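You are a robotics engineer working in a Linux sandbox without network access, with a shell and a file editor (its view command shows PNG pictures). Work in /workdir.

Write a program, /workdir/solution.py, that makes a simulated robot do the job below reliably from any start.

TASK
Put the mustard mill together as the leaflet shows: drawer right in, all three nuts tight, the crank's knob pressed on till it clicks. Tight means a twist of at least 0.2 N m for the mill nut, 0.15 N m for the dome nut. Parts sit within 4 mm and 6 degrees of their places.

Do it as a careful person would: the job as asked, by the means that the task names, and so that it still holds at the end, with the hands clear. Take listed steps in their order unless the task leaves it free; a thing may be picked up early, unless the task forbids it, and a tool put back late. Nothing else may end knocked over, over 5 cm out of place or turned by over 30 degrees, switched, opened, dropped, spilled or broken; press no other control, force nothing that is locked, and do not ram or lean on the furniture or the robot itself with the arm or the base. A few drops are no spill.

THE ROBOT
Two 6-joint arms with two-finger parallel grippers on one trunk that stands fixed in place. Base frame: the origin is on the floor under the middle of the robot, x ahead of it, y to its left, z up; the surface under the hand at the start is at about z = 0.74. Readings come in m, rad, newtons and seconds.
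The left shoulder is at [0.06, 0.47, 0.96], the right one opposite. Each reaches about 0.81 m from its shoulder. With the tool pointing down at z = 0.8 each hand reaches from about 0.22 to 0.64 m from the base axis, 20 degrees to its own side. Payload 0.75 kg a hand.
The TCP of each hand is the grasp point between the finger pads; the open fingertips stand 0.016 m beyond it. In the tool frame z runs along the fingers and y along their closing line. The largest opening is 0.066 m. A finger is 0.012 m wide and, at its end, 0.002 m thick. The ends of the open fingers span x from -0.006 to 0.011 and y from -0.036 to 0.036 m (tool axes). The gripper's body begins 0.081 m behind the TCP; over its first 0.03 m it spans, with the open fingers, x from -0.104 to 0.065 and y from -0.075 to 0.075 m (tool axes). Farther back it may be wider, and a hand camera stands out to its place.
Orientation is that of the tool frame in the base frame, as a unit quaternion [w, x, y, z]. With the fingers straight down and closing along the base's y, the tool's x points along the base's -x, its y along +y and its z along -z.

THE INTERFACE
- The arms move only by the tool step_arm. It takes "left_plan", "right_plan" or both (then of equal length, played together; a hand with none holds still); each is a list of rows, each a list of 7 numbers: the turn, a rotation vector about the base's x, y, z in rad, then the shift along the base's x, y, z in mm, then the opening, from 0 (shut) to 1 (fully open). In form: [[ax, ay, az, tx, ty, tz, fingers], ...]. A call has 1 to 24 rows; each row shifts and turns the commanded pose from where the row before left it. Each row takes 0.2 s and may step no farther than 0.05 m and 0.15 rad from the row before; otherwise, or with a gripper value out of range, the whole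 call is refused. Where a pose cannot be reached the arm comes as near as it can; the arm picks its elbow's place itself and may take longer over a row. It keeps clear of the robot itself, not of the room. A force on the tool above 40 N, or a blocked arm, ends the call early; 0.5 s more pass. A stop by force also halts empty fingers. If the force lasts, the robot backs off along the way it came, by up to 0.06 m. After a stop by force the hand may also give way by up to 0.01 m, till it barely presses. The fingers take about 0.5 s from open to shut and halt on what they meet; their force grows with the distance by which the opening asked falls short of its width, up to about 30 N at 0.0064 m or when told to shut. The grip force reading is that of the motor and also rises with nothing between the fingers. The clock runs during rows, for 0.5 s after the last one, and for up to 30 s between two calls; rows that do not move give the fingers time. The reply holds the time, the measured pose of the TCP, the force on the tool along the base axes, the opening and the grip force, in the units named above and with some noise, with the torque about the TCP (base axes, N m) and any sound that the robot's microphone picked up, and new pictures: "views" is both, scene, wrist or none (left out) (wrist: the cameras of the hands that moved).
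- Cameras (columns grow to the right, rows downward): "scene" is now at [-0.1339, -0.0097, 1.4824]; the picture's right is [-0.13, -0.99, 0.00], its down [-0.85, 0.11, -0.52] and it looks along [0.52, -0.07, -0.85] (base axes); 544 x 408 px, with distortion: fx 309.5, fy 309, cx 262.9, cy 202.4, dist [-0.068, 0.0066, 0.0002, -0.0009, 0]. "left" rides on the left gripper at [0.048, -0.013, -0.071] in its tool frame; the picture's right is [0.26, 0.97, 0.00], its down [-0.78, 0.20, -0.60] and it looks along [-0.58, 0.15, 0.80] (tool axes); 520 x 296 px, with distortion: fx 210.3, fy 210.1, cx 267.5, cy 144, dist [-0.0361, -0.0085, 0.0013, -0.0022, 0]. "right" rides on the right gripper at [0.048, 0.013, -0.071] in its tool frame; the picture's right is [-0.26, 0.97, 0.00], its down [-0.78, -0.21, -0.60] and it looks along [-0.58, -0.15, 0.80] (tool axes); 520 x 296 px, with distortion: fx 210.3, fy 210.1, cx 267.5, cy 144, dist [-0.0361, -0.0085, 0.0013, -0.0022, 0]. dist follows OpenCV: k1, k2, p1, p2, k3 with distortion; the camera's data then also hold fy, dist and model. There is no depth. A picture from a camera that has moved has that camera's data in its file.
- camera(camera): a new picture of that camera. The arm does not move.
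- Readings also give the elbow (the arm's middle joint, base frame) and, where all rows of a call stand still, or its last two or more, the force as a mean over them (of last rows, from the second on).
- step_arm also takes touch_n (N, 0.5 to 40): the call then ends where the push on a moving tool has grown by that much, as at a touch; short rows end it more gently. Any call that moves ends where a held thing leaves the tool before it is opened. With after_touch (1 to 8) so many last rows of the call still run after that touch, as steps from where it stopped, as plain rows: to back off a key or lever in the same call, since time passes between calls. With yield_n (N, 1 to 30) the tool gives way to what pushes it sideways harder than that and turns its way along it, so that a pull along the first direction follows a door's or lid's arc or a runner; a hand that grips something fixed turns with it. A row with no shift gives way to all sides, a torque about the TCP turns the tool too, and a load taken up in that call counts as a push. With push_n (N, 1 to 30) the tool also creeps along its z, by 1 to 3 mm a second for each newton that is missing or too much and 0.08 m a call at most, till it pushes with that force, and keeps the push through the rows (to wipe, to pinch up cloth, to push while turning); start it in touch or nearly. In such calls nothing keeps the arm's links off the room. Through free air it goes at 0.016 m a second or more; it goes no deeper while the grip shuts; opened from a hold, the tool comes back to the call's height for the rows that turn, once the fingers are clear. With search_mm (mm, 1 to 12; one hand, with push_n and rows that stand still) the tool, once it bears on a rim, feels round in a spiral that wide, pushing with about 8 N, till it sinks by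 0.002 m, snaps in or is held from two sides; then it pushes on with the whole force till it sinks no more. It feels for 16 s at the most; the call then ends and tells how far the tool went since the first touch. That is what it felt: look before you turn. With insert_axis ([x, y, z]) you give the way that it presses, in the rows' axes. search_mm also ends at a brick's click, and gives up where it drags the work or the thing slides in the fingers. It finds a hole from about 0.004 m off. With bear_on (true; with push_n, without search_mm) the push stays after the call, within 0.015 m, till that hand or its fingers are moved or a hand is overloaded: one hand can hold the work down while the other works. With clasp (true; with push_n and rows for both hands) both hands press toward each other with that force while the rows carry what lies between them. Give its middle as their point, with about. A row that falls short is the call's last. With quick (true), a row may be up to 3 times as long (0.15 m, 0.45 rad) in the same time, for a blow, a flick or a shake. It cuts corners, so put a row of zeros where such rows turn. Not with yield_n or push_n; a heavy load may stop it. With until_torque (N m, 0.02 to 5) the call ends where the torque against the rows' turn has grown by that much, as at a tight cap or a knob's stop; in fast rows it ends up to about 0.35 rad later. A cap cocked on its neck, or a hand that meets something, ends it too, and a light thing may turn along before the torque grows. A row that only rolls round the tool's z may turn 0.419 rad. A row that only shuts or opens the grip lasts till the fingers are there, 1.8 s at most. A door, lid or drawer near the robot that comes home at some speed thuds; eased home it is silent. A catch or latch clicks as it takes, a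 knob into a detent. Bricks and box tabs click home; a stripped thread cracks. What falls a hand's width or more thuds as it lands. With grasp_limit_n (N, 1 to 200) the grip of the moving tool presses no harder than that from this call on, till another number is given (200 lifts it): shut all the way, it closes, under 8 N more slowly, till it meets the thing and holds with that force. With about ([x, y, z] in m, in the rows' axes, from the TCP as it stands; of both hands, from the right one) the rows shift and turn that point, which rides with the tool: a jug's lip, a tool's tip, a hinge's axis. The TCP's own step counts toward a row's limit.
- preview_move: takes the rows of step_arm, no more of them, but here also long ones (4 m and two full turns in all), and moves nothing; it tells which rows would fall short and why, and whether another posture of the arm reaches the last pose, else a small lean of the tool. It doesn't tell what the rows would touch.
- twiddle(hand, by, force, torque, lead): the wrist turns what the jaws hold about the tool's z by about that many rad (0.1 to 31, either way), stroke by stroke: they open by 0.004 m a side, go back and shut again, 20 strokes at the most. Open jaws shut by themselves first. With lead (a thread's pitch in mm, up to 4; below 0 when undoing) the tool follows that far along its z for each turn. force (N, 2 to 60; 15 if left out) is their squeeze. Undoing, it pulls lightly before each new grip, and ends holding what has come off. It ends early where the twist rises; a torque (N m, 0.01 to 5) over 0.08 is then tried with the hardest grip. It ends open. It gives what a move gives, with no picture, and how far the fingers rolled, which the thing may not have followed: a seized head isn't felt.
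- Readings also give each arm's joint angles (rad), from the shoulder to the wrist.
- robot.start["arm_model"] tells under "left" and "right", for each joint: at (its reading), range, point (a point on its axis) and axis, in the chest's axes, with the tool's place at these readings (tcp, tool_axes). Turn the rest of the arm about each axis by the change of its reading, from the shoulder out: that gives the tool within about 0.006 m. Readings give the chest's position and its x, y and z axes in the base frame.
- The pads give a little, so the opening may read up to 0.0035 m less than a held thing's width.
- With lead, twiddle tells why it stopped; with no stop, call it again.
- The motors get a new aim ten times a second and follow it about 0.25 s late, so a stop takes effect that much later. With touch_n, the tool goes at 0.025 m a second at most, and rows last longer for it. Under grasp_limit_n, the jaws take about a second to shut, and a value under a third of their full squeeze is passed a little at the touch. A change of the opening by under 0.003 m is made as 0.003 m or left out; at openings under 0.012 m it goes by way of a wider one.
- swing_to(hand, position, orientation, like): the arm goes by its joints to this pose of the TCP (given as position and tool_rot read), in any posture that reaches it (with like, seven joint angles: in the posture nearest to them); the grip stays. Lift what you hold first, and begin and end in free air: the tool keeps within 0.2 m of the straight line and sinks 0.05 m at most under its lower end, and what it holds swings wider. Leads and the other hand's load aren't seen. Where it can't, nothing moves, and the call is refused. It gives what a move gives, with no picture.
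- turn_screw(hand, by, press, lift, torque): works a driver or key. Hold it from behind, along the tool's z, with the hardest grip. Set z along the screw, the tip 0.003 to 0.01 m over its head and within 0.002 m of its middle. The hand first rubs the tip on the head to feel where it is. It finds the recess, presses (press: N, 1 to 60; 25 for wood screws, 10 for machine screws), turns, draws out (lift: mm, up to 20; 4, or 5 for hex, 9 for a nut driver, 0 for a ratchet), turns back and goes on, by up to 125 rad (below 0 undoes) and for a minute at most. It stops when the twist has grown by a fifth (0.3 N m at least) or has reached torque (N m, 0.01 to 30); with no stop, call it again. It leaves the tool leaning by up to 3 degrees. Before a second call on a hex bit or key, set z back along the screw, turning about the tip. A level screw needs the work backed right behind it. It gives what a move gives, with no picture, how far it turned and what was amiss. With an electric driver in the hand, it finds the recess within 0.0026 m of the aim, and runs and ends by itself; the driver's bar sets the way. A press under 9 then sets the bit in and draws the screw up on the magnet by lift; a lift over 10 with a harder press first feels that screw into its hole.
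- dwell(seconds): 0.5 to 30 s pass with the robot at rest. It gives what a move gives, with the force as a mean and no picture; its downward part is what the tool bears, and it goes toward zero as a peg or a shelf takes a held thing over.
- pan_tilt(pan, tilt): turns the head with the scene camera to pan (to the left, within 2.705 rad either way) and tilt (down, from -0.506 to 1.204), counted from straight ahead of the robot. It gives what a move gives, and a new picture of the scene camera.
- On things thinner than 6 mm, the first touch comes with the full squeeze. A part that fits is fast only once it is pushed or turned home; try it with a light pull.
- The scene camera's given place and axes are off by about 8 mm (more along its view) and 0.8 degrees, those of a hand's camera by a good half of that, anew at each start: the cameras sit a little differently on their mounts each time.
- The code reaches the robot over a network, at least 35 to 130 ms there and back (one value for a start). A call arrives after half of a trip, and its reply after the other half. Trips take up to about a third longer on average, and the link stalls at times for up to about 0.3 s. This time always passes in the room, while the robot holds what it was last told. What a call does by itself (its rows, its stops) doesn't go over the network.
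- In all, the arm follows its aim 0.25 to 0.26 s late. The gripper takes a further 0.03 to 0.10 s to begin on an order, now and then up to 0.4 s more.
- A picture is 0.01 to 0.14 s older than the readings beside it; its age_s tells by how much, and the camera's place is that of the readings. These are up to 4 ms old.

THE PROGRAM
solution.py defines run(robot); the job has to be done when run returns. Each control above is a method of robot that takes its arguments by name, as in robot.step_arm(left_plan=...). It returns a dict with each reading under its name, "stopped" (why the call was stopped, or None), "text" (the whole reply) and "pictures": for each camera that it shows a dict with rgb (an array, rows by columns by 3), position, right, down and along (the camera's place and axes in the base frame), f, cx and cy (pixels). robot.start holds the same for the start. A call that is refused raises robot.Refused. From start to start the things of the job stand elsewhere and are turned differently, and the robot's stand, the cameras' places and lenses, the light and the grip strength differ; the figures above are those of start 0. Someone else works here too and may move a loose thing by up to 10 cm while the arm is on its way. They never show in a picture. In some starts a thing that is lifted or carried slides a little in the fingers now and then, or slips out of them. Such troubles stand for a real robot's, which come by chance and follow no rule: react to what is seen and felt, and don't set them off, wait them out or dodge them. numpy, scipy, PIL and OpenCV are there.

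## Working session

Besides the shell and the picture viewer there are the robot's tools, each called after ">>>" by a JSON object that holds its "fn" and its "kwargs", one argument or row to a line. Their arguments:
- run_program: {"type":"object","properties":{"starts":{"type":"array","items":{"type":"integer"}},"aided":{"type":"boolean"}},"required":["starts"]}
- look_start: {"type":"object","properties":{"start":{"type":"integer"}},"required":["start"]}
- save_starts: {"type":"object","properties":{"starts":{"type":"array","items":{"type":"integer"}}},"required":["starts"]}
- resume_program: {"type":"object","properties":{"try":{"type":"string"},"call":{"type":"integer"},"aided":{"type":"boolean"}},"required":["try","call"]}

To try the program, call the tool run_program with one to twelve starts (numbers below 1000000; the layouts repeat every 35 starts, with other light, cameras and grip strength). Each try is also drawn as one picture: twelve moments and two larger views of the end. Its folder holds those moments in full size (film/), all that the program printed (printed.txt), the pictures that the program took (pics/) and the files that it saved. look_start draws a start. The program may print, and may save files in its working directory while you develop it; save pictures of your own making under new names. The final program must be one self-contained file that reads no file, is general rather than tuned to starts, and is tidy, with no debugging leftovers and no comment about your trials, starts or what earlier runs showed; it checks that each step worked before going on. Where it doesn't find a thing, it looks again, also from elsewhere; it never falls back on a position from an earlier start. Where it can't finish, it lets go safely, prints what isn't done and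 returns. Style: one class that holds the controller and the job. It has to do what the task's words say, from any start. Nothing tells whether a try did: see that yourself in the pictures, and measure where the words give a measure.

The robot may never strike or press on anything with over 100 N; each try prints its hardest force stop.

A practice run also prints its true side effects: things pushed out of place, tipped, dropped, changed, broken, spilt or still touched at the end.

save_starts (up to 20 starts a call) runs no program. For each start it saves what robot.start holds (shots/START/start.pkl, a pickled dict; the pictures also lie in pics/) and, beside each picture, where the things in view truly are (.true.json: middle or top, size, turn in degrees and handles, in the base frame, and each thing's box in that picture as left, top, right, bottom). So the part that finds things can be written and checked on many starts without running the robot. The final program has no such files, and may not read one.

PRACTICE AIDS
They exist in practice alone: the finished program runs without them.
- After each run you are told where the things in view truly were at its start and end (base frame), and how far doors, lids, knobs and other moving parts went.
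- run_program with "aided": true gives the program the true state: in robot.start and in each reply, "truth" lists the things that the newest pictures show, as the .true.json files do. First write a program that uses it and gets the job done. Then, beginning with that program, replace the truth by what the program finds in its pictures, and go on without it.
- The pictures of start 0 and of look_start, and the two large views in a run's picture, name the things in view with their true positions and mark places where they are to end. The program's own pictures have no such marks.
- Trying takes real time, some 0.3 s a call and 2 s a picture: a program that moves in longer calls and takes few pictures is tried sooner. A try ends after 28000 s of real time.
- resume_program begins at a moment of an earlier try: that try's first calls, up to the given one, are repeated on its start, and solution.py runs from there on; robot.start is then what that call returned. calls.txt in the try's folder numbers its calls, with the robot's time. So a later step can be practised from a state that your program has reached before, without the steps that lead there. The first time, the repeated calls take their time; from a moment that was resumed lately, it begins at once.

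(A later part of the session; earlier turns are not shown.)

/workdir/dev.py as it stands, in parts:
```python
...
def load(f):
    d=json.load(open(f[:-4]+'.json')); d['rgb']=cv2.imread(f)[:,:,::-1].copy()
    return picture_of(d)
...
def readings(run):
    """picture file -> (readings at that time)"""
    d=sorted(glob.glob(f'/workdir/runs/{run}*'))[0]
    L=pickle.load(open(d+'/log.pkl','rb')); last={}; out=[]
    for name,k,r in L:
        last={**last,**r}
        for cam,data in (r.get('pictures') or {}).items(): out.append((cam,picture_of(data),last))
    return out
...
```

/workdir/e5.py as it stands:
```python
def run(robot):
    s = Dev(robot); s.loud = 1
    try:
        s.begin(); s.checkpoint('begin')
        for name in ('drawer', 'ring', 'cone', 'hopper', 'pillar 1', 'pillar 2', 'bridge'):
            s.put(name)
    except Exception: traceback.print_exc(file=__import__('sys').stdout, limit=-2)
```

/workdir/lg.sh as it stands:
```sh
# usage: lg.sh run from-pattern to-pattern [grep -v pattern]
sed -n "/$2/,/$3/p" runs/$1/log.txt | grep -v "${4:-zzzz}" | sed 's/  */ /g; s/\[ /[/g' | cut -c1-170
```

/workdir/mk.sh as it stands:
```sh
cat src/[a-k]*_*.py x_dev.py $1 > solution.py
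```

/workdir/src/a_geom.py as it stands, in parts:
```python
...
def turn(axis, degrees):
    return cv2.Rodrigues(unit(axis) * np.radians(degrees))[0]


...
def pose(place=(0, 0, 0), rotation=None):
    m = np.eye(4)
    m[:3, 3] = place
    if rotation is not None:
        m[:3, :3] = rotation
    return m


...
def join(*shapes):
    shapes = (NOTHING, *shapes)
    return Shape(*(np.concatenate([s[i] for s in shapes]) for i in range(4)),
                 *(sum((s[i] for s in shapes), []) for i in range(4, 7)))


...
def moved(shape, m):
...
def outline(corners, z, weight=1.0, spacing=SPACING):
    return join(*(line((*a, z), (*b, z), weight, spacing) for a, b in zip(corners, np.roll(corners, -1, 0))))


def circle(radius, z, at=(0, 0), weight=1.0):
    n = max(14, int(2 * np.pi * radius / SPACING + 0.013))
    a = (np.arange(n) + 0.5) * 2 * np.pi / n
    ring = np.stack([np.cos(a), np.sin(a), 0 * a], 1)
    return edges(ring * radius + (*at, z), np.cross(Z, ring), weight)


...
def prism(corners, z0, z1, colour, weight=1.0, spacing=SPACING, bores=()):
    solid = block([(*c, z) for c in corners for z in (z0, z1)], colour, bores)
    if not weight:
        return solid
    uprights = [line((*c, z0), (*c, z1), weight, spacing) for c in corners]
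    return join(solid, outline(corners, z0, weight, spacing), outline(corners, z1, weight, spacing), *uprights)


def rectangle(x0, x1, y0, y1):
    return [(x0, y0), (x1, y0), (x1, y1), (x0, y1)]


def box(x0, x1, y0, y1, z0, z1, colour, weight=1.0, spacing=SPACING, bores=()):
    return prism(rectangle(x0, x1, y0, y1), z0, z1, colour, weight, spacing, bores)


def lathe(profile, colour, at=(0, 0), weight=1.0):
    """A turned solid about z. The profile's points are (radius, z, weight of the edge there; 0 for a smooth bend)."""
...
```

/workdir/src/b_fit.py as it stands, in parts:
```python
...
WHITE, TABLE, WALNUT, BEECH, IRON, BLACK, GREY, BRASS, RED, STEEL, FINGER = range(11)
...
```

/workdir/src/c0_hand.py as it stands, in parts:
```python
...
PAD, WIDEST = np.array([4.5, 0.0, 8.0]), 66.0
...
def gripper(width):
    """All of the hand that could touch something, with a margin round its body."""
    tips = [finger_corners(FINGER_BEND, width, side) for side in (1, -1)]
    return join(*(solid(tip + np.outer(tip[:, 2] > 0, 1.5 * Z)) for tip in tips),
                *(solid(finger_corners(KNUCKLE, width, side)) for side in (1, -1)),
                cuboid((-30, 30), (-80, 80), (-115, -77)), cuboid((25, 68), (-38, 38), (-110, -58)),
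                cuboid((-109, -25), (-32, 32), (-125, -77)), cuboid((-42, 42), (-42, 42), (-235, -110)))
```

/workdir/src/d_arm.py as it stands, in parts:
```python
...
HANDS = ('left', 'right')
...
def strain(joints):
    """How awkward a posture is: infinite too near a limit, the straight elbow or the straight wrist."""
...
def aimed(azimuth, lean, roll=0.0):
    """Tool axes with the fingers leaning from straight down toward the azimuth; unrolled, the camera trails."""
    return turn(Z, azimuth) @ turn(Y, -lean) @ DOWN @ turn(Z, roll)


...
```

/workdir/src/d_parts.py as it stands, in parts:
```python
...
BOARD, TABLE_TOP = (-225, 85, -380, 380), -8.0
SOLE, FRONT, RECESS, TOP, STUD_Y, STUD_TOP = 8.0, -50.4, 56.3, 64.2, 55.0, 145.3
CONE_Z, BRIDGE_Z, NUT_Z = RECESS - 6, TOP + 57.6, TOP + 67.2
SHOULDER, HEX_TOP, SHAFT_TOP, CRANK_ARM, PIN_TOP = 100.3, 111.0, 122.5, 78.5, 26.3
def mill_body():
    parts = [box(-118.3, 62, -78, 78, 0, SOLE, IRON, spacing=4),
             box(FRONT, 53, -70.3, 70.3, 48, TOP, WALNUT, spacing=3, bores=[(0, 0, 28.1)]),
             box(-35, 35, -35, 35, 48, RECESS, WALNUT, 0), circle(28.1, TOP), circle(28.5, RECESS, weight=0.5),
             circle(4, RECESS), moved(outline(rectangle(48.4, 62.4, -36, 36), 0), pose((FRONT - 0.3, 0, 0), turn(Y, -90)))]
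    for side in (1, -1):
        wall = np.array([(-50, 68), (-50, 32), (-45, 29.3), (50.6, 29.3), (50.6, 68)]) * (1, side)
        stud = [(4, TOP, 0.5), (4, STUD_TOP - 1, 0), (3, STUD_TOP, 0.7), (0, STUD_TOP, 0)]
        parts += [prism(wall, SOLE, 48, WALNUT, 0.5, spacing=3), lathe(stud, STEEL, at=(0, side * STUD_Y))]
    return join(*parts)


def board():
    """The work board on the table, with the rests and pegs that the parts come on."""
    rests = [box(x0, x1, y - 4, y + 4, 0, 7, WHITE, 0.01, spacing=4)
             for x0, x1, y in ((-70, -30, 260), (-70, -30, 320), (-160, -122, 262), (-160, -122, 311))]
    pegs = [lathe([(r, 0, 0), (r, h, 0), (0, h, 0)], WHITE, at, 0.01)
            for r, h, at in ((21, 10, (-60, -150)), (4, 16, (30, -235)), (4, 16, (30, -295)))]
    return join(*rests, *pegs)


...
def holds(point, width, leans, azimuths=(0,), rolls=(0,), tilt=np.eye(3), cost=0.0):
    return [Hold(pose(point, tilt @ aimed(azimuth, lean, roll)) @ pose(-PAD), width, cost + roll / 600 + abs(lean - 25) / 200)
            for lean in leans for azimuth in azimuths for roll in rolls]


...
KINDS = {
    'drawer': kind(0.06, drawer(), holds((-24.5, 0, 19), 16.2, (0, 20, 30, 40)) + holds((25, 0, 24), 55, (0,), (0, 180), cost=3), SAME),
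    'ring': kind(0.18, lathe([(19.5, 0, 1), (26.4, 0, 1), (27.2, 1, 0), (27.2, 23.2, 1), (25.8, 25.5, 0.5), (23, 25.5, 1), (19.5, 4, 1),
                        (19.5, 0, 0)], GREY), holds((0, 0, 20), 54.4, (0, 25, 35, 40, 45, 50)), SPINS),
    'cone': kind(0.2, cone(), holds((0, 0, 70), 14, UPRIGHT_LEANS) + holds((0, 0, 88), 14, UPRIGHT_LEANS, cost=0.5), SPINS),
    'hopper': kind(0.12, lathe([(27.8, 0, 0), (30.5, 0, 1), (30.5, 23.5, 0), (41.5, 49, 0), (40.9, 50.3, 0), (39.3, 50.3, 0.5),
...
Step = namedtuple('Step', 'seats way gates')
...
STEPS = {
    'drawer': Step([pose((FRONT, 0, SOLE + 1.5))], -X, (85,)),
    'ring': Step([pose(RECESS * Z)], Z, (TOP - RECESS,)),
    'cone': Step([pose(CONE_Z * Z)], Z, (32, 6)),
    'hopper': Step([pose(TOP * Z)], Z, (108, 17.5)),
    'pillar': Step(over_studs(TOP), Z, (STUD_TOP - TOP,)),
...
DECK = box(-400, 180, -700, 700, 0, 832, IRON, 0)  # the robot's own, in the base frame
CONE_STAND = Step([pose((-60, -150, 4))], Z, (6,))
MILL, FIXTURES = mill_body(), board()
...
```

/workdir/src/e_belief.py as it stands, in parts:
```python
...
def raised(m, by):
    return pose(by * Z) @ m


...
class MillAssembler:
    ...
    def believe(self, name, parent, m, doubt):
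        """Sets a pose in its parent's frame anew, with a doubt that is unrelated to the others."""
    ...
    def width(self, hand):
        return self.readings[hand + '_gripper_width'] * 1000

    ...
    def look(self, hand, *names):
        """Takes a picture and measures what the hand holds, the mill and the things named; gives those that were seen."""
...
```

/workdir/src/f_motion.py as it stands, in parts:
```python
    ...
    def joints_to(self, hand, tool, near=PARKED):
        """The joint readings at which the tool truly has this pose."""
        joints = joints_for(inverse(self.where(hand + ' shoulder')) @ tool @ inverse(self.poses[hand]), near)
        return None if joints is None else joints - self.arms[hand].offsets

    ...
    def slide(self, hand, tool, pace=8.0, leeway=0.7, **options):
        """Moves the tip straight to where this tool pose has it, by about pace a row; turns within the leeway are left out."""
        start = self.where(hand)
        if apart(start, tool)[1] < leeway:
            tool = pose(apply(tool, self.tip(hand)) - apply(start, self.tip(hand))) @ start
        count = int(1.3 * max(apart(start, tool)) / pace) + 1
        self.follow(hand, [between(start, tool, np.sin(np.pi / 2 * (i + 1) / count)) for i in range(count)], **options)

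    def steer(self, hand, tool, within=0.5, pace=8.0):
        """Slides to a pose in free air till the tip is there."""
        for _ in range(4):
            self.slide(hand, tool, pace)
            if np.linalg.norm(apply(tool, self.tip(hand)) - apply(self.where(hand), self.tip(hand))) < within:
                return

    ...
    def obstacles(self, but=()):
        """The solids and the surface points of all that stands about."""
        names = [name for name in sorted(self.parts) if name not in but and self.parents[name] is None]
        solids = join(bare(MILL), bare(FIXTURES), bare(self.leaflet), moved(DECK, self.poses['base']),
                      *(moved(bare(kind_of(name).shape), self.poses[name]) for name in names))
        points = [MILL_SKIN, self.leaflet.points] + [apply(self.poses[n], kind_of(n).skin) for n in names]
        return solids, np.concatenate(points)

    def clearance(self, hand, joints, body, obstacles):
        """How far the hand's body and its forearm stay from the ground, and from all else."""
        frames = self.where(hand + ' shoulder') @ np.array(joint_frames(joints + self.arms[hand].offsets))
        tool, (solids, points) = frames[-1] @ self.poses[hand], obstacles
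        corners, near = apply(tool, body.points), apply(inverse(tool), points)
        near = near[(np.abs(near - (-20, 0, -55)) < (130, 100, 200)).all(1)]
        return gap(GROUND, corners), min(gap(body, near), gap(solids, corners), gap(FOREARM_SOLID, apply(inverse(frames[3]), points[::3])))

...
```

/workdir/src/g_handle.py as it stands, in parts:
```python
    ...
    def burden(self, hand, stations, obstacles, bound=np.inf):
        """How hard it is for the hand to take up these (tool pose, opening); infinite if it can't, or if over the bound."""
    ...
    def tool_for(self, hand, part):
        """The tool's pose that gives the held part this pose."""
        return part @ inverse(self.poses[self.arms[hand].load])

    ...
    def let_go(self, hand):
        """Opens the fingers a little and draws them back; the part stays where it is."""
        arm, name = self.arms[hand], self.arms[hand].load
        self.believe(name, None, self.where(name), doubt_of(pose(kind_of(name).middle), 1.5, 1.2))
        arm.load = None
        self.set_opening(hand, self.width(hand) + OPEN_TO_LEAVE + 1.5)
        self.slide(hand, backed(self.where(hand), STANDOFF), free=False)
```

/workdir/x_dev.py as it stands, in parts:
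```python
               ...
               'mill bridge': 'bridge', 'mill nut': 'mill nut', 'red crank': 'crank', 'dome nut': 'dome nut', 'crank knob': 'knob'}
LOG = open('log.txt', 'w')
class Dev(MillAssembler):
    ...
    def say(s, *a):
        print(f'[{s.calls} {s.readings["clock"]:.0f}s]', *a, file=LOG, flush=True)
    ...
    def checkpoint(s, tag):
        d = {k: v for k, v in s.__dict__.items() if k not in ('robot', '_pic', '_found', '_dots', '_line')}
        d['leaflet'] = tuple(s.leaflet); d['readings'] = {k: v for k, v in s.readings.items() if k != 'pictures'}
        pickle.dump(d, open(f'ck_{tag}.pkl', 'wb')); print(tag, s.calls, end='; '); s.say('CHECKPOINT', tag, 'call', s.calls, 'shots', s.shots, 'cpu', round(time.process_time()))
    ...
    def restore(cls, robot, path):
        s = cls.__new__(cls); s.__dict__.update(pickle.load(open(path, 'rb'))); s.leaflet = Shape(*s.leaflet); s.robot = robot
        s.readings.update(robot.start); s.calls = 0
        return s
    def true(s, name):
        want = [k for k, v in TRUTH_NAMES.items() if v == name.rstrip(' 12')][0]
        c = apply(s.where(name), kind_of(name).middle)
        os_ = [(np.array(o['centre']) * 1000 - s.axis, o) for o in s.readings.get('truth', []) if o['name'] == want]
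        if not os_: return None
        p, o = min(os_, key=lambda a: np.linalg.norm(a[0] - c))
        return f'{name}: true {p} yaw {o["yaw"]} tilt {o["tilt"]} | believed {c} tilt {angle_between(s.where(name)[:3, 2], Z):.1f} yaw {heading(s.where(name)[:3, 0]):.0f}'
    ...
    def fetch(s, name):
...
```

```bash
cd /workdir && python - <<'E'
import re
p='src/d_parts.py'; s=open(p).read()
s=s.replace("SOLE, FRONT, RECESS, TOP, STUD_Y, STUD_TOP = 8.0, -50.4, 56.3, 64.2, 55.0, 145.3","SOLE, FRONT, RECESS, TOP, STUD_Y, STUD_TOP = 10.7, -50.3, 59.3, 66.7, 54.3, 146.5")
s=s.replace("CONE_Z, BRIDGE_Z, NUT_Z = RECESS - 6, TOP + 57.6, TOP + 67.2","CONE_Z, BRIDGE_Z, NUT_Z = 51.7, TOP + 58, TOP + 68")
a=s.index("    parts = [box(-118.3"); b=s.index("    return join(*parts)\n\n\ndef board")
s=s[:a]+'''    label = moved(outline(rectangle(52.5, 64.1, -35.3, 35.3), 0), pose((FRONT - 0.3, 0, 0), turn(Y, -90)))
    parts = [box(-117.6, 61.8, -77.3, 77.3, 2.6, SOLE, IRON, spacing=4), box(-117.6, 61.8, -77.3, 77.3, 0, 3, IRON, 0), label,
             box(FRONT, 52.5, -69.8, 69.8, 50.1, TOP, WALNUT, spacing=3, bores=[(0, 0, 28.8)]),
             box(-35, 35, -35, 35, 50.1, RECESS, WALNUT, 0), circle(28.8, TOP), circle(28.8, RECESS, weight=0.5)]
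    for side in (1, -1):
        wall = np.array([(-50, 67.5), (-50, 31.9), (-45, 29.7), (50.1, 29.7), (50.1, 67.5)]) * (1, side)
        stud = [(3.9, TOP, 0.5), (3.9, STUD_TOP - 1, 0), (3, STUD_TOP, 0.7), (0, STUD_TOP, 0)]
        parts += [prism(wall, SOLE, 50.1, WALNUT, 0.5, spacing=3), lathe(stud, STEEL, at=(0, side * STUD_Y))]
'''+s[b:]
s=s.replace("((21, 10, (-60, -150))","((21, 8, (-60, -150))").replace("Step([pose((-60, -150, 4))], Z, (6,))","Step([pose((-60, -150, 2))], Z, (6,))")
open(p,'w').write(s)
E
sh mk.sh e5.py; ls runs | tail -8; cat dev.py | head -60; python - <<'E'
import json,glob
for f in sorted(glob.glob('/workdir/shots/4/pics/*scene*.true.json')):
    for o in json.load(open(f)) if isinstance(json.load(open(f)),list) else json.load(open(f))['things']: print(o)
E
```

```text
019_start4
019_start8
020_start32
021_start32
021_start8
022_start32
022_start5
022_start8
import glob,json,pickle,os,sys,time
for _f in sorted(glob.glob('/workdir/src/[a-d]*_*.py')): exec(compile(open(_f).read(),_f,'exec'))
np.set_printoptions(precision=2, suppress=True, linewidth=200)
def load(f):
    d=json.load(open(f[:-4]+'.json')); d['rgb']=cv2.imread(f)[:,:,::-1].copy()
    return picture_of(d)
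def pic(run,n,h): return load(glob.glob(f'/workdir/runs/{run}*/pics/{n:03d}_{h}.png')[0])
def draw(p,px,s=3,cols=None,crop=None,gamma=0.75,flip=False,extra=None,label=None):
    im=(255*(p.rgb[:,:,::-1]/255)**gamma).astype(np.uint8)
    H,W=im.shape[:2]
    x0,y0,x1,y1=crop if crop is not None else (0,0,W,H)
    M=np.array([[s,0,(-x0+.5)*s-.5],[0,s,(-y0+.5)*s-.5]],float)
    im=cv2.warpAffine(im,M,(int((x1-x0)*s),int((y1-y0)*s)),flags=cv2.INTER_CUBIC)
    def dots(px,cols,c0):
        for i,q in enumerate(px):
            u=(M@[*q,1])*16
            if abs(u).max()<1e6: cv2.circle(im,(int(u[0]),int(u[1])),int(16*max(.8,s/5)),c0 if cols is None else tuple(map(int,cols[i])),-1,cv2.LINE_AA,4)
    dots(px,cols,(0,255,0))
    if extra is not None: dots(extra,None,(255,0,255))
    if flip: im=cv2.rotate(im,cv2.ROTATE_180)
    if label: cv2.putText(im,label,(4,16),0,0.5,(0,255,255),1,cv2.LINE_AA)
    return im
def sheet(ims,cols,out='/workdir/pics/m.png'):
    H=max(i.shape[0] for i in ims);W=max(i.shape[1] for i in ims)
    ims=[cv2.copyMakeBorder(i,0,H-i.shape[0],0,W-i.shape[1],0) for i in ims]
    while len(ims)%cols: ims.append(np.zeros_like(ims[0]))
    cv2.imwrite(out,np.vstack([np.hstack(ims[i:i+cols]) for i in range(0,len(ims),cols)]))
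def readings(run):
    """picture file -> (readings at that time)"""
    d=sorted(glob.glob(f'/workdir/runs/{run}*'))[0]
    L=pickle.load(open(d+'/log.pkl','rb')); last={}; out=[]
    for name,k,r in L:
        last={**last,**r}
        for cam,data in (r.get('pictures') or {}).items(): out.append((cam,picture_of(data),last))
    return out
def tool_of(r,h):
    q=r[h+'_tool_rot']; return pose(np.array(r[h+'_position'])*1000,Rotation.from_quat([*q[1:],q[0]]).as_matrix())
def overlay(p,shape,view,around=(),**k):
    s=visible_edges(p,moved(shape,view),around)
    if len(s.points)==0: return draw(p,[],**k)
    pl,w=edge_candidates(p,s,2)
    f=(np.minimum(2*w,1)*np.exp(-.5*(pl/.8)**2)).max(1)
    if k.get('crop')=='auto':
        c=(s.pixels.min(0)+s.pixels.max(0))/2; r=k.pop('half',None) or (s.pixels.max(0)-s.pixels.min(0)).max()/2+10
        size=k.pop('size',400); k['s']=size/(2*r); k['crop']=(c[0]-r,c[1]-r,c[0]+r,c[1]+r)
    return draw(p,s.pixels,cols=[(0,255*min(1,2*a),255*min(1,2-2*a)) for a in f],**k)
from scipy.spatial import cKDTree
def bundle(build, dims, free, items, rounds=((5,2.),(3,1.),(2,.7),(2,.5),(2,.5)), sig=3.0, verbose=True):
    """items: dicts(picture, view, expected, doubt, around). Refines dims[free] and the views."""
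    dims=dict(dims); d0=np.array([dims[k] for k in free],float); nd=len(free)
    for reach,sc in rounds:
        base=build(dims); pert=[build({**dims,k:dims[k]+1e-4}) for k in free]
        data=[]
        for it in items:
            p=it['picture']; sh=moved(base,it['view']); s=visible_edges(p,sh,it.get('around',()))
            if len(s.points)<8: data.append(None); continue
            P0=edges_seen_from(sh,np.zeros(3))[0]; idx=cKDTree(P0).query(s.points)[1]
            Jd=np.zeros((len(idx),nd))
            for j,q in enumerate(pert):
                P1=edges_seen_from(moved(q,it['view']),np.zeros(3))[0]
{'name': 'mill drawer', 'centre': [0.414, 0.133, 0.766], 'size': [0.07, 0.116, 0.036], 'yaw': -90.0, 'tilt': 0, 'foot_top_z': [0.748, 0.784], 'box': [257, 195, 280, 224]}
{'name': 'grinding ring', 'centre': [0.376, -0.18, 0.761], 'size': [0.054, 0.054, 0.026], 'yaw': -64.0, 'tilt': 0, 'foot_top_z': [0.748, 0.774], 'box': [349, 228, 368, 245]}
{'name': 'grinding cone', 'centre': [0.371, -0.066, 0.809], 'size': [0.035, 0.035, 0.123], 'yaw': -7.0, 'tilt': 0, 'foot_top_z': [0.748, 0.871], 'box': [319, 211, 332, 237]}
{'name': 'brass hopper', 'centre': [0.599, 0.148, 0.773], 'size': [0.083, 0.083, 0.05], 'yaw': -94.0, 'tilt': 0, 'foot_top_z': [0.748, 0.798], 'box': [265, 160, 286, 182]}
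{'name': 'black pillar', 'centre': [0.616, -0.249, 0.777], 'size': [0.018, 0.018, 0.058], 'yaw': -176.0, 'tilt': 0, 'foot_top_z': [0.748, 0.806], 'box': [373, 182, 382, 191]}
{'name': 'black pillar', 'centre': [0.6, -0.172, 0.777], 'size': [0.018, 0.018, 0.058], 'yaw': -165.0, 'tilt': 0, 'foot_top_z': [0.748, 0.806], 'box': [353, 179, 362, 191]}
{'name': 'mill bridge', 'centre': [0.51, 0.273, 0.76], 'size': [0.136, 0.026, 0.01], 'yaw': -90.0, 'tilt': 0, 'foot_top_z': [0.755, 0.765], 'box': [221, 179, 257, 192]}
{'name': 'red crank', 'centre': [0.36, 0.263, 0.761], 'size': [0.101, 0.028, 0.026], 'yaw': -117.0, 'tilt': 0, 'foot_top_z': [0.748, 0.774], 'box': [219, 208, 241, 227]}
{'name': 'mill nut', 'centre': [0.51, -0.252, 0.755], 'size': [0.026, 0.026, 0.014], 'yaw': -90.0, 'tilt': 0, 'foot_top_z': [0.748, 0.762], 'box': [374, 207, 383, 213]}
{'name': 'mill nut', 'centre': [0.542, -0.369, 0.755], 'size': [0.026, 0.026, 0.014], 'yaw': -83.0, 'tilt': 0, 'foot_top_z': [0.748, 0.762], 'box': [406, 205, 414, 212]}
{'name': 'dome nut', 'centre': [0.459, -0.244, 0.757], 'size': [0.026, 0.026, 0.019], 'yaw': -10.0, 'tilt': 0, 'foot_top_z': [0.748, 0.767], 'box': [373, 217, 381, 225]}
{'name': 'crank knob', 'centre': [0.373, -0.282, 0.761], 'size': [0.026, 0.026, 0.034], 'yaw': -84.0, 'tilt': 90, 'foot_top_z': [0.748, 0.774], 'box': [385, 236, 395, 248]}
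{'name': 'mill work board', 'centre': [0.49, -0.017, 0.752], 'size': [0.76, 0.31, 0.024], 'yaw': -90.0, 'tilt': 0, 'foot_top_z': [0.74, 0.764], 'box': [202, 162, 426, 263]}
{'name': 'mill body', 'centre': [0.532, -0.017, 0.821], 'size': [0.156, 0.18, 0.146], 'yaw': -90.0, 'tilt': 0, 'foot_top_z': [0.748, 0.894], 'box': [291, 159, 337, 218]}
```

>>> {"fn": "run_program", "kwargs": {
  "starts": [4,8],
  "aided": true
}}

```text
start 4: the program ran to its end; ended at 442 s after 346 calls; force stops 0; side effects: mill bridge is still touched; picture: runs/023_start4/film.png
truly, at the start (base frame, m): mill drawer middle [0.414, 0.133, 0.766], turned -90.0 degrees; grinding ring middle [0.376, -0.18, 0.761], turned -64.0 degrees; grinding cone middle [0.371, -0.066, 0.809], turned -7.0 degrees; brass hopper middle [0.599, 0.148, 0.773], turned -94.0 degrees; black pillar middle [0.616, -0.249, 0.777], turned -176.0 degrees; black pillar middle [0.6, -0.172, 0.777], turned -165.0 degrees; mill bridge middle [0.51, 0.273, 0.76], turned -90.0 degrees; red crank middle [0.36, 0.263, 0.761], turned -117.0 degrees; mill nut middle [0.51, -0.252, 0.755], turned -90.0 degrees; mill nut middle [0.542, -0.369, 0.755], turned -83.0 degrees; dome nut middle [0.459, -0.244, 0.757], turned -10.0 degrees; crank knob middle [0.373, -0.282, 0.761], turned -84.0 degrees; mill work board middle [0.49, -0.017, 0.752], turned -90.0 degrees; mill body middle [0.532, -0.017, 0.821], turned -90.0 degrees
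truly, at the end (base frame, m): mill drawer middle [0.536, -0.018, 0.778], turned -90.0 degrees; grinding ring middle [0.56, -0.017, 0.82], turned -90.0 degrees; grinding cone middle [0.559, -0.013, 0.861], turned -106.0 degrees; brass hopper middle [0.559, -0.016, 0.84], turned -77.0 degrees; black pillar middle [0.56, -0.07, 0.844], turned -150.0 degrees; black pillar middle [0.56, 0.037, 0.844], turned -75.0 degrees; mill bridge middle [0.557, -0.011, 0.903], turned -90.0 degrees; red crank middle [0.36, 0.263, 0.761], turned -117.0 degrees; mill nut middle [0.51, -0.252, 0.755], turned -90.0 degrees; mill nut middle [0.542, -0.369, 0.755], turned -83.0 degrees; dome nut middle [0.459, -0.244, 0.757], turned -10.0 degrees; crank knob middle [0.373, -0.283, 0.761], turned -84.0 degrees; mill body middle [0.532, -0.017, 0.821], turned -90.0 degrees; mill work board middle [0.49, -0.017, 0.752], turned -90.0 degrees; mustard mill leaflet middle [0.802, -0.038, 0.873], turned -88.0 degrees
begin 16; drawer 68; ring 97; cone 129; hopper 163; pillar1 190; pillar2 236; Traceback (most recent call last):
  File "solution.py", line 1345, in down
    if gate: s.pass_gate(c.name, c.seat, c.step.way, gate, before); before = gate - 1; s.say('PASSED', gate)
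             ~~~~~~~~~~~^^^^^^^^^^^^^^^^^^^^^^^^^^^^^^^^^^^^^^^^^^
  File "solution.py", line 1183, in pass_gate
    raise RuntimeError(f'the {name} does not go in')
RuntimeError: the bridge does not go in

start 8: the program ran to its end; ended at 119 s after 64 calls; force stops 0; side effects: none; picture: runs/023_start8/film.png
truly, at the start (base frame, m): mill drawer middle [0.414, 0.133, 0.766], turned -90.0 degrees; grinding ring middle [0.374, -0.082, 0.761], turned 99.0 degrees; grinding cone middle [0.441, -0.307, 0.809], turned -81.0 degrees; brass hopper middle [0.594, 0.197, 0.773], turned 169.0 degrees; black pillar middle [0.597, -0.29, 0.777], turned -102.0 degrees; black pillar middle [0.617, -0.135, 0.777], turned -1.0 degrees; mill bridge middle [0.51, 0.273, 0.76], turned -90.0 degrees; red crank middle [0.411, 0.315, 0.766], turned -33.0 degrees; mill nut middle [0.486, -0.137, 0.755], turned -36.0 degrees; mill nut middle [0.498, -0.297, 0.755], turned 147.0 degrees; dome nut middle [0.378, -0.266, 0.757], turned 154.0 degrees; crank knob middle [0.47, -0.364, 0.761], turned 60.0 degrees; mill work board middle [0.49, -0.017, 0.752], turned -90.0 degrees; mill body middle [0.532, -0.017, 0.821], turned -90.0 degrees
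truly, at the end (base frame, m): mill drawer middle [0.535, -0.016, 0.778], turned -91.0 degrees; grinding ring middle [0.376, -0.081, 0.761], turned 102.0 degrees; grinding cone middle [0.441, -0.307, 0.809], turned -81.0 degrees; brass hopper middle [0.594, 0.197, 0.773], turned 169.0 degrees; black pillar middle [0.597, -0.29, 0.777], turned -102.0 degrees; black pillar middle [0.617, -0.135, 0.777], turned -1.0 degrees; mill bridge middle [0.51, 0.273, 0.76], turned -90.0 degrees; red crank middle [0.411, 0.315, 0.766], turned -33.0 degrees; mill nut middle [0.486, -0.137, 0.755], turned -36.0 degrees; mill nut middle [0.498, -0.297, 0.755], turned 147.0 degrees; dome nut middle [0.378, -0.266, 0.757], turned 154.0 degrees; crank knob middle [0.471, -0.363, 0.761], turned 60.0 degrees; mill body middle [0.532, -0.017, 0.821], turned -90.0 degrees; mill work board middle [0.49, -0.017, 0.752], turned -90.0 degrees; mustard mill leaflet middle [0.773, 0.056, 0.873], turned -86.0 degrees
begin 16; drawer 49; Traceback (most recent call last):
  File "solution.py", line 940, in drive
    self.send(hand, aims[1:])
    ~~~~~~~~~^^^^^^^^^^^^^^^^
  File "solution.py", line 922, in send
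    raise RuntimeError(f"the {hand} arm {reply['stopped'] or 'fell short'}")
RuntimeError: the right arm stopped in row 5 (right hand): the held thing left the tool; the commanded pose is now the measured one

During handling of the above exception, another exception occurred:

Traceback (most recent call last):
  File "solution.py", line 940, in drive
    self.send(hand, aims[1:])
    ~~~~~~~~~^^^^^^^^^^^^^^^^
  File "solution.py", line 922, in send
    raise RuntimeError(f"the {hand} arm {reply['stopped'] or 'fell short'}")
RuntimeError: the right arm fell short
```

```bash
cd /workdir && sh lg.sh 023_start4 "CHECKPOINT pillar2" zzzz | head -60; echo; sh lg.sh 023_start8 "CHECKPOINT drawer" zzzz | head -40
```

```text
[236 346s] CHECKPOINT pillar2 call 236 shots 62 cpu 17
[236 346s] PLAN bridge left [0. 0. 124.7] cost 7.6 pick az -90 lean 50 place az -90 lean 50 0.1s
[238 350s] look l left 0.92/148 0.1mm 0.1d; mill 0.76/132 0.9mm 0.1d; bridge 0.83/168 2.1mm 0.5d
[241 352s] look l left 0.92/148 0.1mm 0.1d; mill 0.69/124 0.8mm 0.3d; bridge 0.80/146 0.2mm 0.1d
[247 358s] at [-48.5 288.8 34.5] miss [-0.2 -0.3 -2.5] tilt 0.6 yaw 179.4 F [10.7 -0.2 -10.1]
[248 358s] look l bridge 0.75/126 0.6mm 0.2d; mill 0.72/74 1.0mm 0.4d
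[248 358s] width 25.6 in hand [-0.3 -0.3 -0. 0. 0. -1.1]
[250 364s] look l bridge 0.74/127 0.2mm 0.1d; mill 0.96/13 1.1mm 0.4d
[250 364s] in hand [-0.5 -0.3 0. 0.1 0.1 -1. ]
[251 364s] look l bridge 0.74/127 0.1mm 0.1d; mill! 0.94/10 0.4mm 0.2d
[252 366s] at [0.7 4.8 174.7] miss [0.7 4.8 -9. ] tilt 0.6 yaw 180.0 F [6.5 -4. 2.3]
[253 366s] look l bridge 0.65/126 0.4mm 0.3d; mill 0.94/18 0.8mm 0.0d
[254 367s] at [-0.2 -2.6 187.5] miss [-0.2 -2.6 6.8] tilt 0.3 yaw 179.9 F [-21.5 15. -4.2]
[255 368s] at [0.6 1.4 175.1] miss [0.6 1.4 -3.1] tilt 0.4 yaw -180.0 F [27.8 -17. -2.3]
[256 369s] at [-0.5 -0. 169.1] miss [-0.5 -0. -0.6] tilt 0.2 yaw 179.8 F [3.8 -1.8 1.5]
[256 369s] PASSED 51
[257 369s] look l bridge 0.76/127 0.1mm 0.2d; mill 0.86/12 0.2mm 0.1d
[258 370s] at [-1.4 -0.3 158.4] miss [-1.4 -0.3 -2.8] tilt 0.4 yaw 179.9 F [5.3 -3.6 2. ]
[259 370s] look l bridge 0.75/118 0.1mm 0.2d; mill 0.73/38 0.6mm 0.2d
[260 371s] at [0.7 0.4 163. ] miss [0.7 0.4 4.8] tilt 0.8 yaw 179.6 F [-22.7 12.7 -1.8]
[261 372s] at [0.3 -0.9 153.5] miss [0.3 -0.9 -2.2] tilt 0.1 yaw -180.0 F [3.7 -1.9 1.4]
[262 374s] at [-1. 0.8 148.8] miss [-1. 0.8 1.6] tilt 0.2 yaw -179.9 F [24.9 -15.3 -4.7]
[262 374s] PASSED 28.5
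[263 374s] look l bridge 0.76/114 0.1mm 0.2d; mill 0.77/33 0.7mm 0.2d
[264 375s] at [-2. 1.2 150.4] miss [-2. 1.2 -1.8] tilt 0.1 yaw -180.0 F [-18.7 11.1 -3.9]
[265 375s] look l bridge 0.69/116 0.1mm 0.1d; mill 0.80/30 0.6mm 0.1d
[266 376s] at [-0.6 0.5 153.8] miss [-0.6 0.5 2.3] tilt 0.6 yaw 179.9 F [-21.2 12.2 -2.1]
[267 377s] at [1.7 0.3 153.7] miss [1.7 0.3 4.7] tilt 1.1 yaw 179.9 F [-12.9 6.9 -0.9]
[268 378s] at [1. -0.7 152.1] miss [1. -0.7 11.6] tilt 1.9 yaw -179.6 F [-8.8 6.9 3.4]
[269 379s] at [-0.5 0.8 153.1] miss [-0.5 0.8 0.9] tilt 0.2 yaw 179.8 F [-21. 13.6 -2.1]
[270 379s] look l bridge 0.73/121 0.4mm 1.2d; mill 0.88/28 0.6mm 0.1d
[271 380s] at [-0.5 1.2 152.8] miss [0.5 0.7 0.6] tilt 0.4 yaw 179.9 F [-15.3 10.8 -2.7]
[272 380s] look l bridge 0.79/118 0.1mm 0.3d; mill 0.90/28 0.5mm 0.1d
[273 381s] at [-0.2 -1.1 152.1] miss [0.8 -1.6 0.6] tilt 1.5 yaw -179.6 F [20.1 -11.2 4. ]
[274 382s] at [-1.7 1.3 146.4] miss [-0.7 0.8 -2.6] tilt 0.4 yaw -179.8 F [-6.2 5.5 -2.6]
[275 383s] at [-0.4 -1.9 145.8] miss [0.6 -2.4 5.3] tilt 0.7 yaw -179.7 F [6.4 -3.2 1.9]
[276 384s] at [-1.6 -0.4 146.1] miss [-0.6 -0.9 -6.1] tilt 0.2 yaw -179.7 F [-5.8 2.1 -4.1]
[277 384s] look l bridge 0.79/114 0.2mm 0.4d; mill 0.84/32 0.4mm 0.1d
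[278 385s] at [-1.8 1. 153.7] miss [-0.8 0.5 1.5] tilt 0.7 yaw -179.8 F [-0.5 -1.1 -8.7]
[279 385s] look l bridge 0.76/124 0.1mm 0.1d; mill 0.88/28 0.5mm 0.0d
[280 386s] at [-0.6 -0. 154.3] miss [0.4 -0.5 2.8] tilt 0.4 yaw -179.9 F [-22. 14.5 -3.1]
[281 387s] at [-2.4 -0.5 153.3] miss [-1.4 -1. 4.3] tilt 0.9 yaw 180.0 F [23.1 -14.3 -4.2]
[282 389s] at [-0.9 -0.4 146.1] miss [0.1 -0.9 5.6] tilt 1.1 yaw 179.9 F [-19.1 11.1 -1. ]
[283 390s] at [-1.1 0.9 151.3] miss [-0.1 0.4 -0.9] tilt 0.5 yaw 179.8 F [1.8 -1.7 -0.8]
[284 390s] look l bridge 0.76/120 0.1mm 0.1d; mill 0.91/30 0.5mm 0.0d
[285 391s] at [-0.8 1.2 151.5] miss [-0.8 -0.3 -0.7] tilt 0.4 yaw 179.9 F [-6.6 3.4 -2.3]
[286 391s] look l bridge 0.74/119 0.1mm 0.1d; mill 0.88/30 0.2mm 0.1d
[287 392s] at [-0. 1.7 151.4] miss [-0. 0.2 -0.1] tilt 0.4 yaw 179.9 F [-4.7 0.6 -1.1]
[288 393s] at [0. 2.1 146.4] miss [0. 0.6 -2.6] tilt 0.4 yaw -179.9 F [15.1 -9.6 3.2]
[289 394s] at [1.1 0.4 146.7] miss [1.1 -1.1 6.2] tilt 1.5 yaw -179.4 F [16.8 -9.2 5.6]
[290 395s] at [-0.9 0.6 152.8] miss [-0.9 -0.9 0.6] tilt 0.2 yaw -179.9 F [-9.7 7. -2.2]
[291 395s] look l bridge 0.75/116 0.3mm 0.9d; mill 0.89/30 0.3mm 0.0d
[292 397s] at [-2.6 3. 153.3] miss [-2.1 1.5 1.1] tilt 0.8 yaw 179.9 F [25.3 -16.9 -4. ]
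[293 397s] look l bridge 0.76/119 0.1mm 0.2d; mill 0.84/33 0.4mm 0.1d
[294 398s] at [-2.8 2.5 148.1] miss [-2.3 1. -3.4] tilt 0.4 yaw -179.8 F [5.7 -4.6 1.8]
[295 398s] at [-2.2 1.8 151.8] miss [-1.7 0.3 2.8] tilt 0.4 yaw 180.0 F [-21.4 12.6 -2.7]
[296 400s] at [-0.8 1.2 146.5] miss [-0.3 -0.3 6. ] tilt 0.5 yaw 179.8 F [3.8 -3.5 4.7]
[297 401s] at [-1. 1.9 157.7] miss [-0.5 0.4 5.5] tilt 0.8 yaw 179.7 F [-1.8 0.4 -7.7]
[298 401s] look l bridge 0.77/118 0.2mm 0.1d; mill 0.80/36 0.6mm 0.1d
[299 402s] at [-0.6 1.7 155.9] miss [-1.6 -0.3 3.7] tilt 0.6 yaw 179.7 F [-20.5 12.2 -2.4]

[49 89s] CHECKPOINT drawer call 49 shots 12 cpu 4
[49 89s] PLAN ring right [0. 0. 59.3] cost 3.7 pick az 69 lean 50 place az 0 lean 50 0.3s
[54 105s] look r right 0.81/150 0.2mm 0.1d; mill 0.69/196 1.9mm 0.3d; ring 0.73/182 2.4mm 0.5d
[56 107s] look r right 0.79/150 0.1mm 0.1d; mill 0.69/184 0.6mm 0.2d; ring 0.73/203 0.2mm 0.4d
[60 113s] REPLY {'stopped': 'stopped in row 5 (right hand): the held thing left the tool; the commanded pose is now the measured one', 'stopped in row 5 (right hand)': 't
[60 113s] TROUBLE the right arm stopped in row 5 (right hand): the held thing left the tool; the commanded pose is now the measured one
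[64 119s] REPLY {'right hand out of reach, approached as far as the arm can': "row 7 (row 7: the arm can't take that pose from this posture; short by 0.007 m and 0.017 ra
```

```bash
cd /workdir && cat t_plan.py; cat > t_range.py <<'E'
import sys,pickle,glob
src=''.join(open(f).read() for f in sorted(glob.glob('/workdir/src/[a-k]*_*.py')))+open('/workdir/x_dev.py').read().replace("LOG = open('log.txt', 'w')","LOG = sys.stdout")
exec(compile(src,'sol','exec'))
class R: pass
r=R(); r.start=pickle.load(open('/workdir/shots/4/start.pkl','rb'))
s=Dev(r)
for ax in ((560,-17),(510,-67),(510,-167),(410,-167),(460,-17),(560,-67)):
    s.believe('base',None,pose(-np.array([*ax,748.])),0)
    s.parts=set()
    for n in ('cone','hopper','bridge'): s.parts.add(n); s.believe(n,None,STEPS[n].seats[0],0)
    ob=s.obstacles()
    for what,at in (('nutL',(0,STUD_Y,NUT_Z+12.5)),('nutR',(0,-STUD_Y,NUT_Z+12.5)),('dome',(0,0,CONE_Z+SHOULDER+10+12.5))):
        out=[]
        for h in HANDS:
            for lean in (0,15,25,35,45,55,65):
                az=np.arange(-180,180,5)
                c=np.array([s.burden(h,[(pose(at,aimed(a,lean))@pose(-PAD),34)],ob,1.5) for a in az])
                ok=c<1.5
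                if ok.any(): out.append(f'{h[0]}{lean}:{az[ok].min()}..{az[ok].max()}({ok.sum()*5})')
        print(ax,what,' '.join(out))
E
python t_range.py
```

```text
import sys,pickle,time
exec(open('/workdir/solution.py').read())
class R: pass
for k in map(int,sys.argv[1:]):
    r=R(); r.start=pickle.load(open(f'shots/{k}/start.pkl','rb'))
    import glob,json
    f=glob.glob(f'shots/{k}/pics/*scene.true.json')[0]; T=json.load(open(f)); T=T if isinstance(T,list) else T['things']
    s=Dev(r); s.from_truth(T); out=[]; t0=time.time()
    for n in s.guesses:  # the guess that clears the board best
        s.poses[n]=max(s.guesses[n],key=lambda g:apply(g,kind_of(n).skin)[:,2].min())
    for name in ('drawer', 'ring', 'cone', 'hopper', 'pillar 1', 'pillar 2', 'bridge','mill nut 1','mill nut 2','crank','dome nut','knob'):
        if name not in s.parts: out.append(name[:4]+':??'); continue
        for i in range(4):
            try: c=s.plan(name)
            except RuntimeError: out.append(name+':NONE'); m=s.step_for(name).seats[0]; break
            m=c.seat; fin=c.name==name and c.step.gates==STEPS[sort_of(name)].gates
            out.append(f'{c.name[:2]}:{c.hand[0]}{c.cost:.0f}/{angle_between(c.hold.tool[:3,2],-Z):.0f}'+('' if fin else f'>({m[0,3]:.0f},{m[1,3]:.0f})'))
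            s.believe(c.name,None,m,np.eye(6))
            if fin: break
        if name=='crank': m=STEPS['crank'].seats[6]
        s.believe(name,None,m,np.eye(6)); s.fitted.append(name)
    print(k,s.axis[:2],' '.join(out),f'{time.time()-t0:.0f}s',flush=True)
(560, -17) nutL 
(560, -17) nutR 
(560, -17) dome l35:-50..-40(15) l45:-75..-10(70) l55:-85..-5(85) l65:-90..0(65) r35:10..75(70) r45:-5..85(95) r55:-10..95(110) r65:-10..95(70)
(510, -67) nutL 
(510, -67) nutR 
(510, -67) dome l45:-80..-20(65) l55:-90..-10(85) l65:-95..-5(70) r15:-10..95(110) r25:-25..110(140) r35:-30..115(150) r45:-30..115(150) r55:-30..115(130) r65:-30..115(125)
(510, -167) nutL 
(510, -167) nutR r0:-115..170(290)
(510, -167) dome r0:-180..175(340) r15:-95..165(265) r25:-75..145(225) r35:-70..135(210) r45:-65..130(200) r55:-60..130(160) r65:-60..125(160)
(410, -167) nutL r0:-180..175(290)
(410, -167) nutR r0:-180..175(295) r65:50..50(5)
(410, -167) dome l45:-70..-50(25) l55:-90..-35(60) l65:-95..-25(55) r0:-180..175(340) r15:-180..175(335) r25:-180..175(335) r35:-180..175(300) r45:-90..170(250) r55:-80..160(220) r65:-75..155(200)
(460, -17) nutL 
(460, -17) nutR 
(460, -17) dome l25:-100..-5(100) l35:-110..10(125) l45:-115..15(135) l55:-115..15(120) l65:-115..15(105) r15:-5..100(110) r25:-20..115(140) r35:-25..120(150) r45:-25..120(150) r55:-25..125(135) r65:-25..120(125)
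(560, -67) nutL 
(560, -67) nutR 
(560, -67) dome l55:-70..-20(55) l65:-80..-15(50) r25:0..75(80) r35:-15..90(110) r45:-20..100(125) r55:-25..100(115) r65:-25..100(100)
```

```bash
cd /workdir && python - <<'E'
s=open('t_range.py').read()
s=s.replace("c=np.array([s.burden(h,[(pose(at,aimed(a,lean))@pose(-PAD),34)],ob,1.5) for a in az])","qs=[s.joints_to(h,pose(at,aimed(a,lean))@pose(-PAD)) for a in az]; c=np.array([9 if strain(q)>1.2 or min(s.clearance(h,q,gripper(34),ob))<1.5 else 0 for q in qs])")
open('t_range.py','w').write(s)
E
python t_range.py
```

```text
(560, -17) nutL l25:-60..-20(45) l35:-85..0(90) l45:-90..10(105) l55:-95..15(100) l65:-95..15(85) r45:20..35(20) r55:10..35(30) r65:10..25(20)
(560, -17) nutR l55:-35..-25(15) l65:-25..-20(10) r25:-5..80(90) r35:-15..95(115) r45:-20..100(125) r55:-25..100(105) r65:-25..100(105)
(560, -17) dome l35:-45..-40(10) l45:-75..-10(70) l55:-85..-5(85) l65:-90..0(60) r35:10..75(70) r45:0..85(90) r55:-5..90(100) r65:-10..95(70)
(510, -67) nutL l25:-70..-25(50) l35:-90..-5(90) l45:-100..5(110) l55:-100..10(95) l65:-100..10(75) r25:5..85(85) r35:-10..100(100) r45:-15..105(90) r55:-15..30(50) r65:-15..35(40)
(510, -67) nutR l55:-35..-35(5) r0:-180..175(330) r15:-60..140(205) r25:-55..130(190) r35:-35..130(170) r45:-35..125(165) r55:-35..125(125) r65:-35..120(125)
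(510, -67) dome l45:-80..-20(65) l55:-90..-10(85) l65:-95..-10(55) r15:-10..95(110) r25:-25..110(140) r35:-30..115(150) r45:-30..115(150) r55:-30..115(130) r65:-30..115(125)
(510, -167) nutL l55:-75..-30(50) l65:-80..-25(25) r0:-180..175(330) r15:-55..130(190) r25:-50..130(185) r35:-50..125(165) r45:-45..105(120) r55:-45..15(65) r65:-40..35(65)
(510, -167) nutR r0:-180..175(335) r15:-180..175(330) r25:-110..170(285) r35:-90..150(230) r45:-80..140(170) r55:-35..135(150) r65:-35..130(130)
(510, -167) dome r0:-180..175(335) r15:-95..160(260) r25:-75..145(225) r35:-70..135(210) r45:-65..130(200) r55:-60..130(160) r65:-55..125(155)
(410, -167) nutL l35:-90..-30(65) l45:-100..-15(90) l55:-105..-10(90) l65:-110..-10(60) r0:-180..175(335) r15:-180..175(335) r25:-180..175(320) r35:-85..175(235) r45:-70..165(170) r55:-65..155(110) r65:-60..150(85)
(410, -167) nutR r0:-180..175(335) r15:-180..175(335) r25:-180..175(335) r35:-180..175(315) r45:-180..175(230) r55:-35..165(175) r65:-35..155(145)
(410, -167) dome l45:-70..-55(20) l55:-90..-35(60) l65:-95..-30(45) r0:-180..175(335) r15:-180..175(335) r25:-180..175(335) r35:-180..175(295) r45:-85..170(245) r55:-80..160(215) r65:-70..155(190)
(460, -17) nutL l15:-125..30(160) l25:-125..30(160) l35:-125..35(165) l45:-125..30(160) l55:-125..30(120) l65:-125..30(130) r25:15..90(80) r35:0..105(95) r45:-5..105(80) r55:-10..35(50) r65:-5..20(30)
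(460, -17) nutR l35:-90..-20(60) l45:-100..-10(60) l55:-35..-5(35) l65:-25..-5(25) r0:-180..175(335) r15:-60..150(215) r25:-50..140(195) r35:-35..135(175) r45:-35..135(170) r55:-35..130(125) r65:-35..130(140)
(460, -17) dome l25:-100..-5(100) l35:-110..5(120) l45:-115..10(130) l55:-115..15(120) l65:-115..15(105) r15:-5..100(110) r25:-15..115(135) r35:-20..120(145) r45:-25..120(150) r55:-25..120(130) r65:-25..120(125)
(560, -67) nutL l35:-60..-25(40) l45:-80..-10(75) l55:-85..0(90) l65:-85..0(45) r35:10..75(55) r45:0..85(55) r55:-5..35(45) r65:-5..30(30)
(560, -67) nutR r15:-15..85(105) r25:-30..100(135) r35:-35..105(145) r45:-35..105(145) r55:-35..105(110) r65:-35..105(115)
(560, -67) dome l55:-70..-25(50) l65:-75..-15(40) r25:5..75(75) r35:-15..90(110) r45:-20..95(120) r55:-20..100(110) r65:-20..100(90)
```

```bash
cd /workdir && cat > e8.py <<'E'
def arc(s, hand, name, at, leans):
    ob = s.obstacles(but=[name]); best = []
    for lean in leans:
        run = []
        for az in range(180, -181, -5):
            T = pose(at, aimed(az, lean)) @ pose(-PAD); q = s.joints_to(hand, T)
            if strain(q) < 1.2 and min(s.clearance(hand, q, gripper(36), ob)) > 1.5 and (not run or np.abs(q - lastq).max() < 0.5): run.append((az, lean)); lastq = q
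            else: run = []
            if len(run) > len(best): best = list(run)
    return best
def tq(s, h):
    return f'F {np.array(s.readings[h + "_force"])} T {np.array(s.readings[h + "_ft_torque"]) * 100} w {s.width(h):.1f}'
def run(robot):
    s = Dev.restore(robot, '/workdir/runs/022_start8/ck_bridge.pkl'); s.loud = 1
    for n in s.poses:
        if s.parents[n] is None and n != 'mill': s.poses[n] = raised(s.poses[n], 2.5)
    try:
        name = 'mill nut 1'
        KINDS['mill nut'] = KINDS['mill nut']._replace(holds=holds((0, 0, 12.5), 26, (35,)))
        c = s.fetch(name); h = c.hand
        at = c.seat[:3, 3] + 11.5 * Z
        run = arc(s, h, name, at + 12.5 * Z, (35,)); s.say('arc', run[0], run[-1])
        seat = pose(at, turn(Z, run[0][0]))
        s.steer(h, s.tool_for(h, raised(seat, 12))); s.look(h, 'bridge')
        s.steer(h, s.tool_for(h, raised(seat, 5))); s.look(h, 'bridge')
        s.steer(h, s.tool_for(h, raised(seat, 2.5))); s.say(s.true(name))
        s.checkpoint('hover')
        for z in (0, -2, -4):
            s.slide(h, s.tool_for(h, raised(seat, z)), 3, free=False); s.look(h, 'bridge'); s.say(s.true(name), tq(s, h))
        s.checkpoint('touch')
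        z = -4
        for az, lean in run[3::3]:
            s.slide(h, s.tool_for(h, raised(pose(at, turn(Z, az)), z)), 6, free=False); s.look(h, 'bridge'); s.say(s.true(name), tq(s, h))
        s.checkpoint('stroke')
        s.let_go(h); s.look(h, name, 'bridge'); s.say(s.true(name))
    except Exception: traceback.print_exc(file=__import__('sys').stdout, limit=-2)
E
sh mk.sh e8.py
```

```text
(no output)
```

>>> {"fn": "resume_program", "kwargs": {
  "try": "022_start8",
  "call": 248,
  "aided": true
}}

```text
start 8: the program ran to its end; ended at 409 s after 54 calls; force stops 0; side effects: none; picture: runs/024_start8/film.png
truly, at the start (base frame, m): mill drawer middle [0.414, 0.133, 0.766], turned -90.0 degrees; grinding ring middle [0.374, -0.082, 0.761], turned 99.0 degrees; grinding cone middle [0.441, -0.307, 0.809], turned -81.0 degrees; brass hopper middle [0.594, 0.197, 0.773], turned 169.0 degrees; black pillar middle [0.597, -0.29, 0.777], turned -102.0 degrees; black pillar middle [0.617, -0.135, 0.777], turned -1.0 degrees; mill bridge middle [0.51, 0.273, 0.76], turned -90.0 degrees; red crank middle [0.411, 0.315, 0.766], turned -33.0 degrees; mill nut middle [0.486, -0.137, 0.755], turned -36.0 degrees; mill nut middle [0.498, -0.297, 0.755], turned 147.0 degrees; dome nut middle [0.378, -0.266, 0.757], turned 154.0 degrees; crank knob middle [0.47, -0.364, 0.761], turned 60.0 degrees; mill work board middle [0.49, -0.017, 0.752], turned -90.0 degrees; mill body middle [0.532, -0.017, 0.821], turned -90.0 degrees
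truly, at the end (base frame, m): mill drawer middle [0.535, -0.017, 0.778], turned -90.0 degrees; grinding ring middle [0.561, -0.017, 0.82], turned 45.0 degrees; grinding cone middle [0.56, -0.016, 0.86], turned 2.0 degrees; brass hopper middle [0.561, -0.017, 0.84], turned 106.0 degrees; black pillar middle [0.56, -0.07, 0.844], turned -90.0 degrees; black pillar middle [0.561, 0.037, 0.844], turned 72.0 degrees; mill bridge middle [0.56, -0.017, 0.878], turned -90.0 degrees; red crank middle [0.411, 0.315, 0.766], turned -33.0 degrees; mill nut middle [0.56, -0.071, 0.897], turned -162.0 degrees; mill nut middle [0.498, -0.297, 0.755], turned 147.0 degrees; dome nut middle [0.378, -0.266, 0.757], turned 154.0 degrees; crank knob middle [0.471, -0.363, 0.761], turned 60.0 degrees; mill body middle [0.532, -0.017, 0.821], turned -90.0 degrees; mill work board middle [0.49, -0.017, 0.752], turned -90.0 degrees; mustard mill leaflet middle [0.773, 0.056, 0.873], turned -86.0 degrees
hover 31; touch 37; stroke 51;
```

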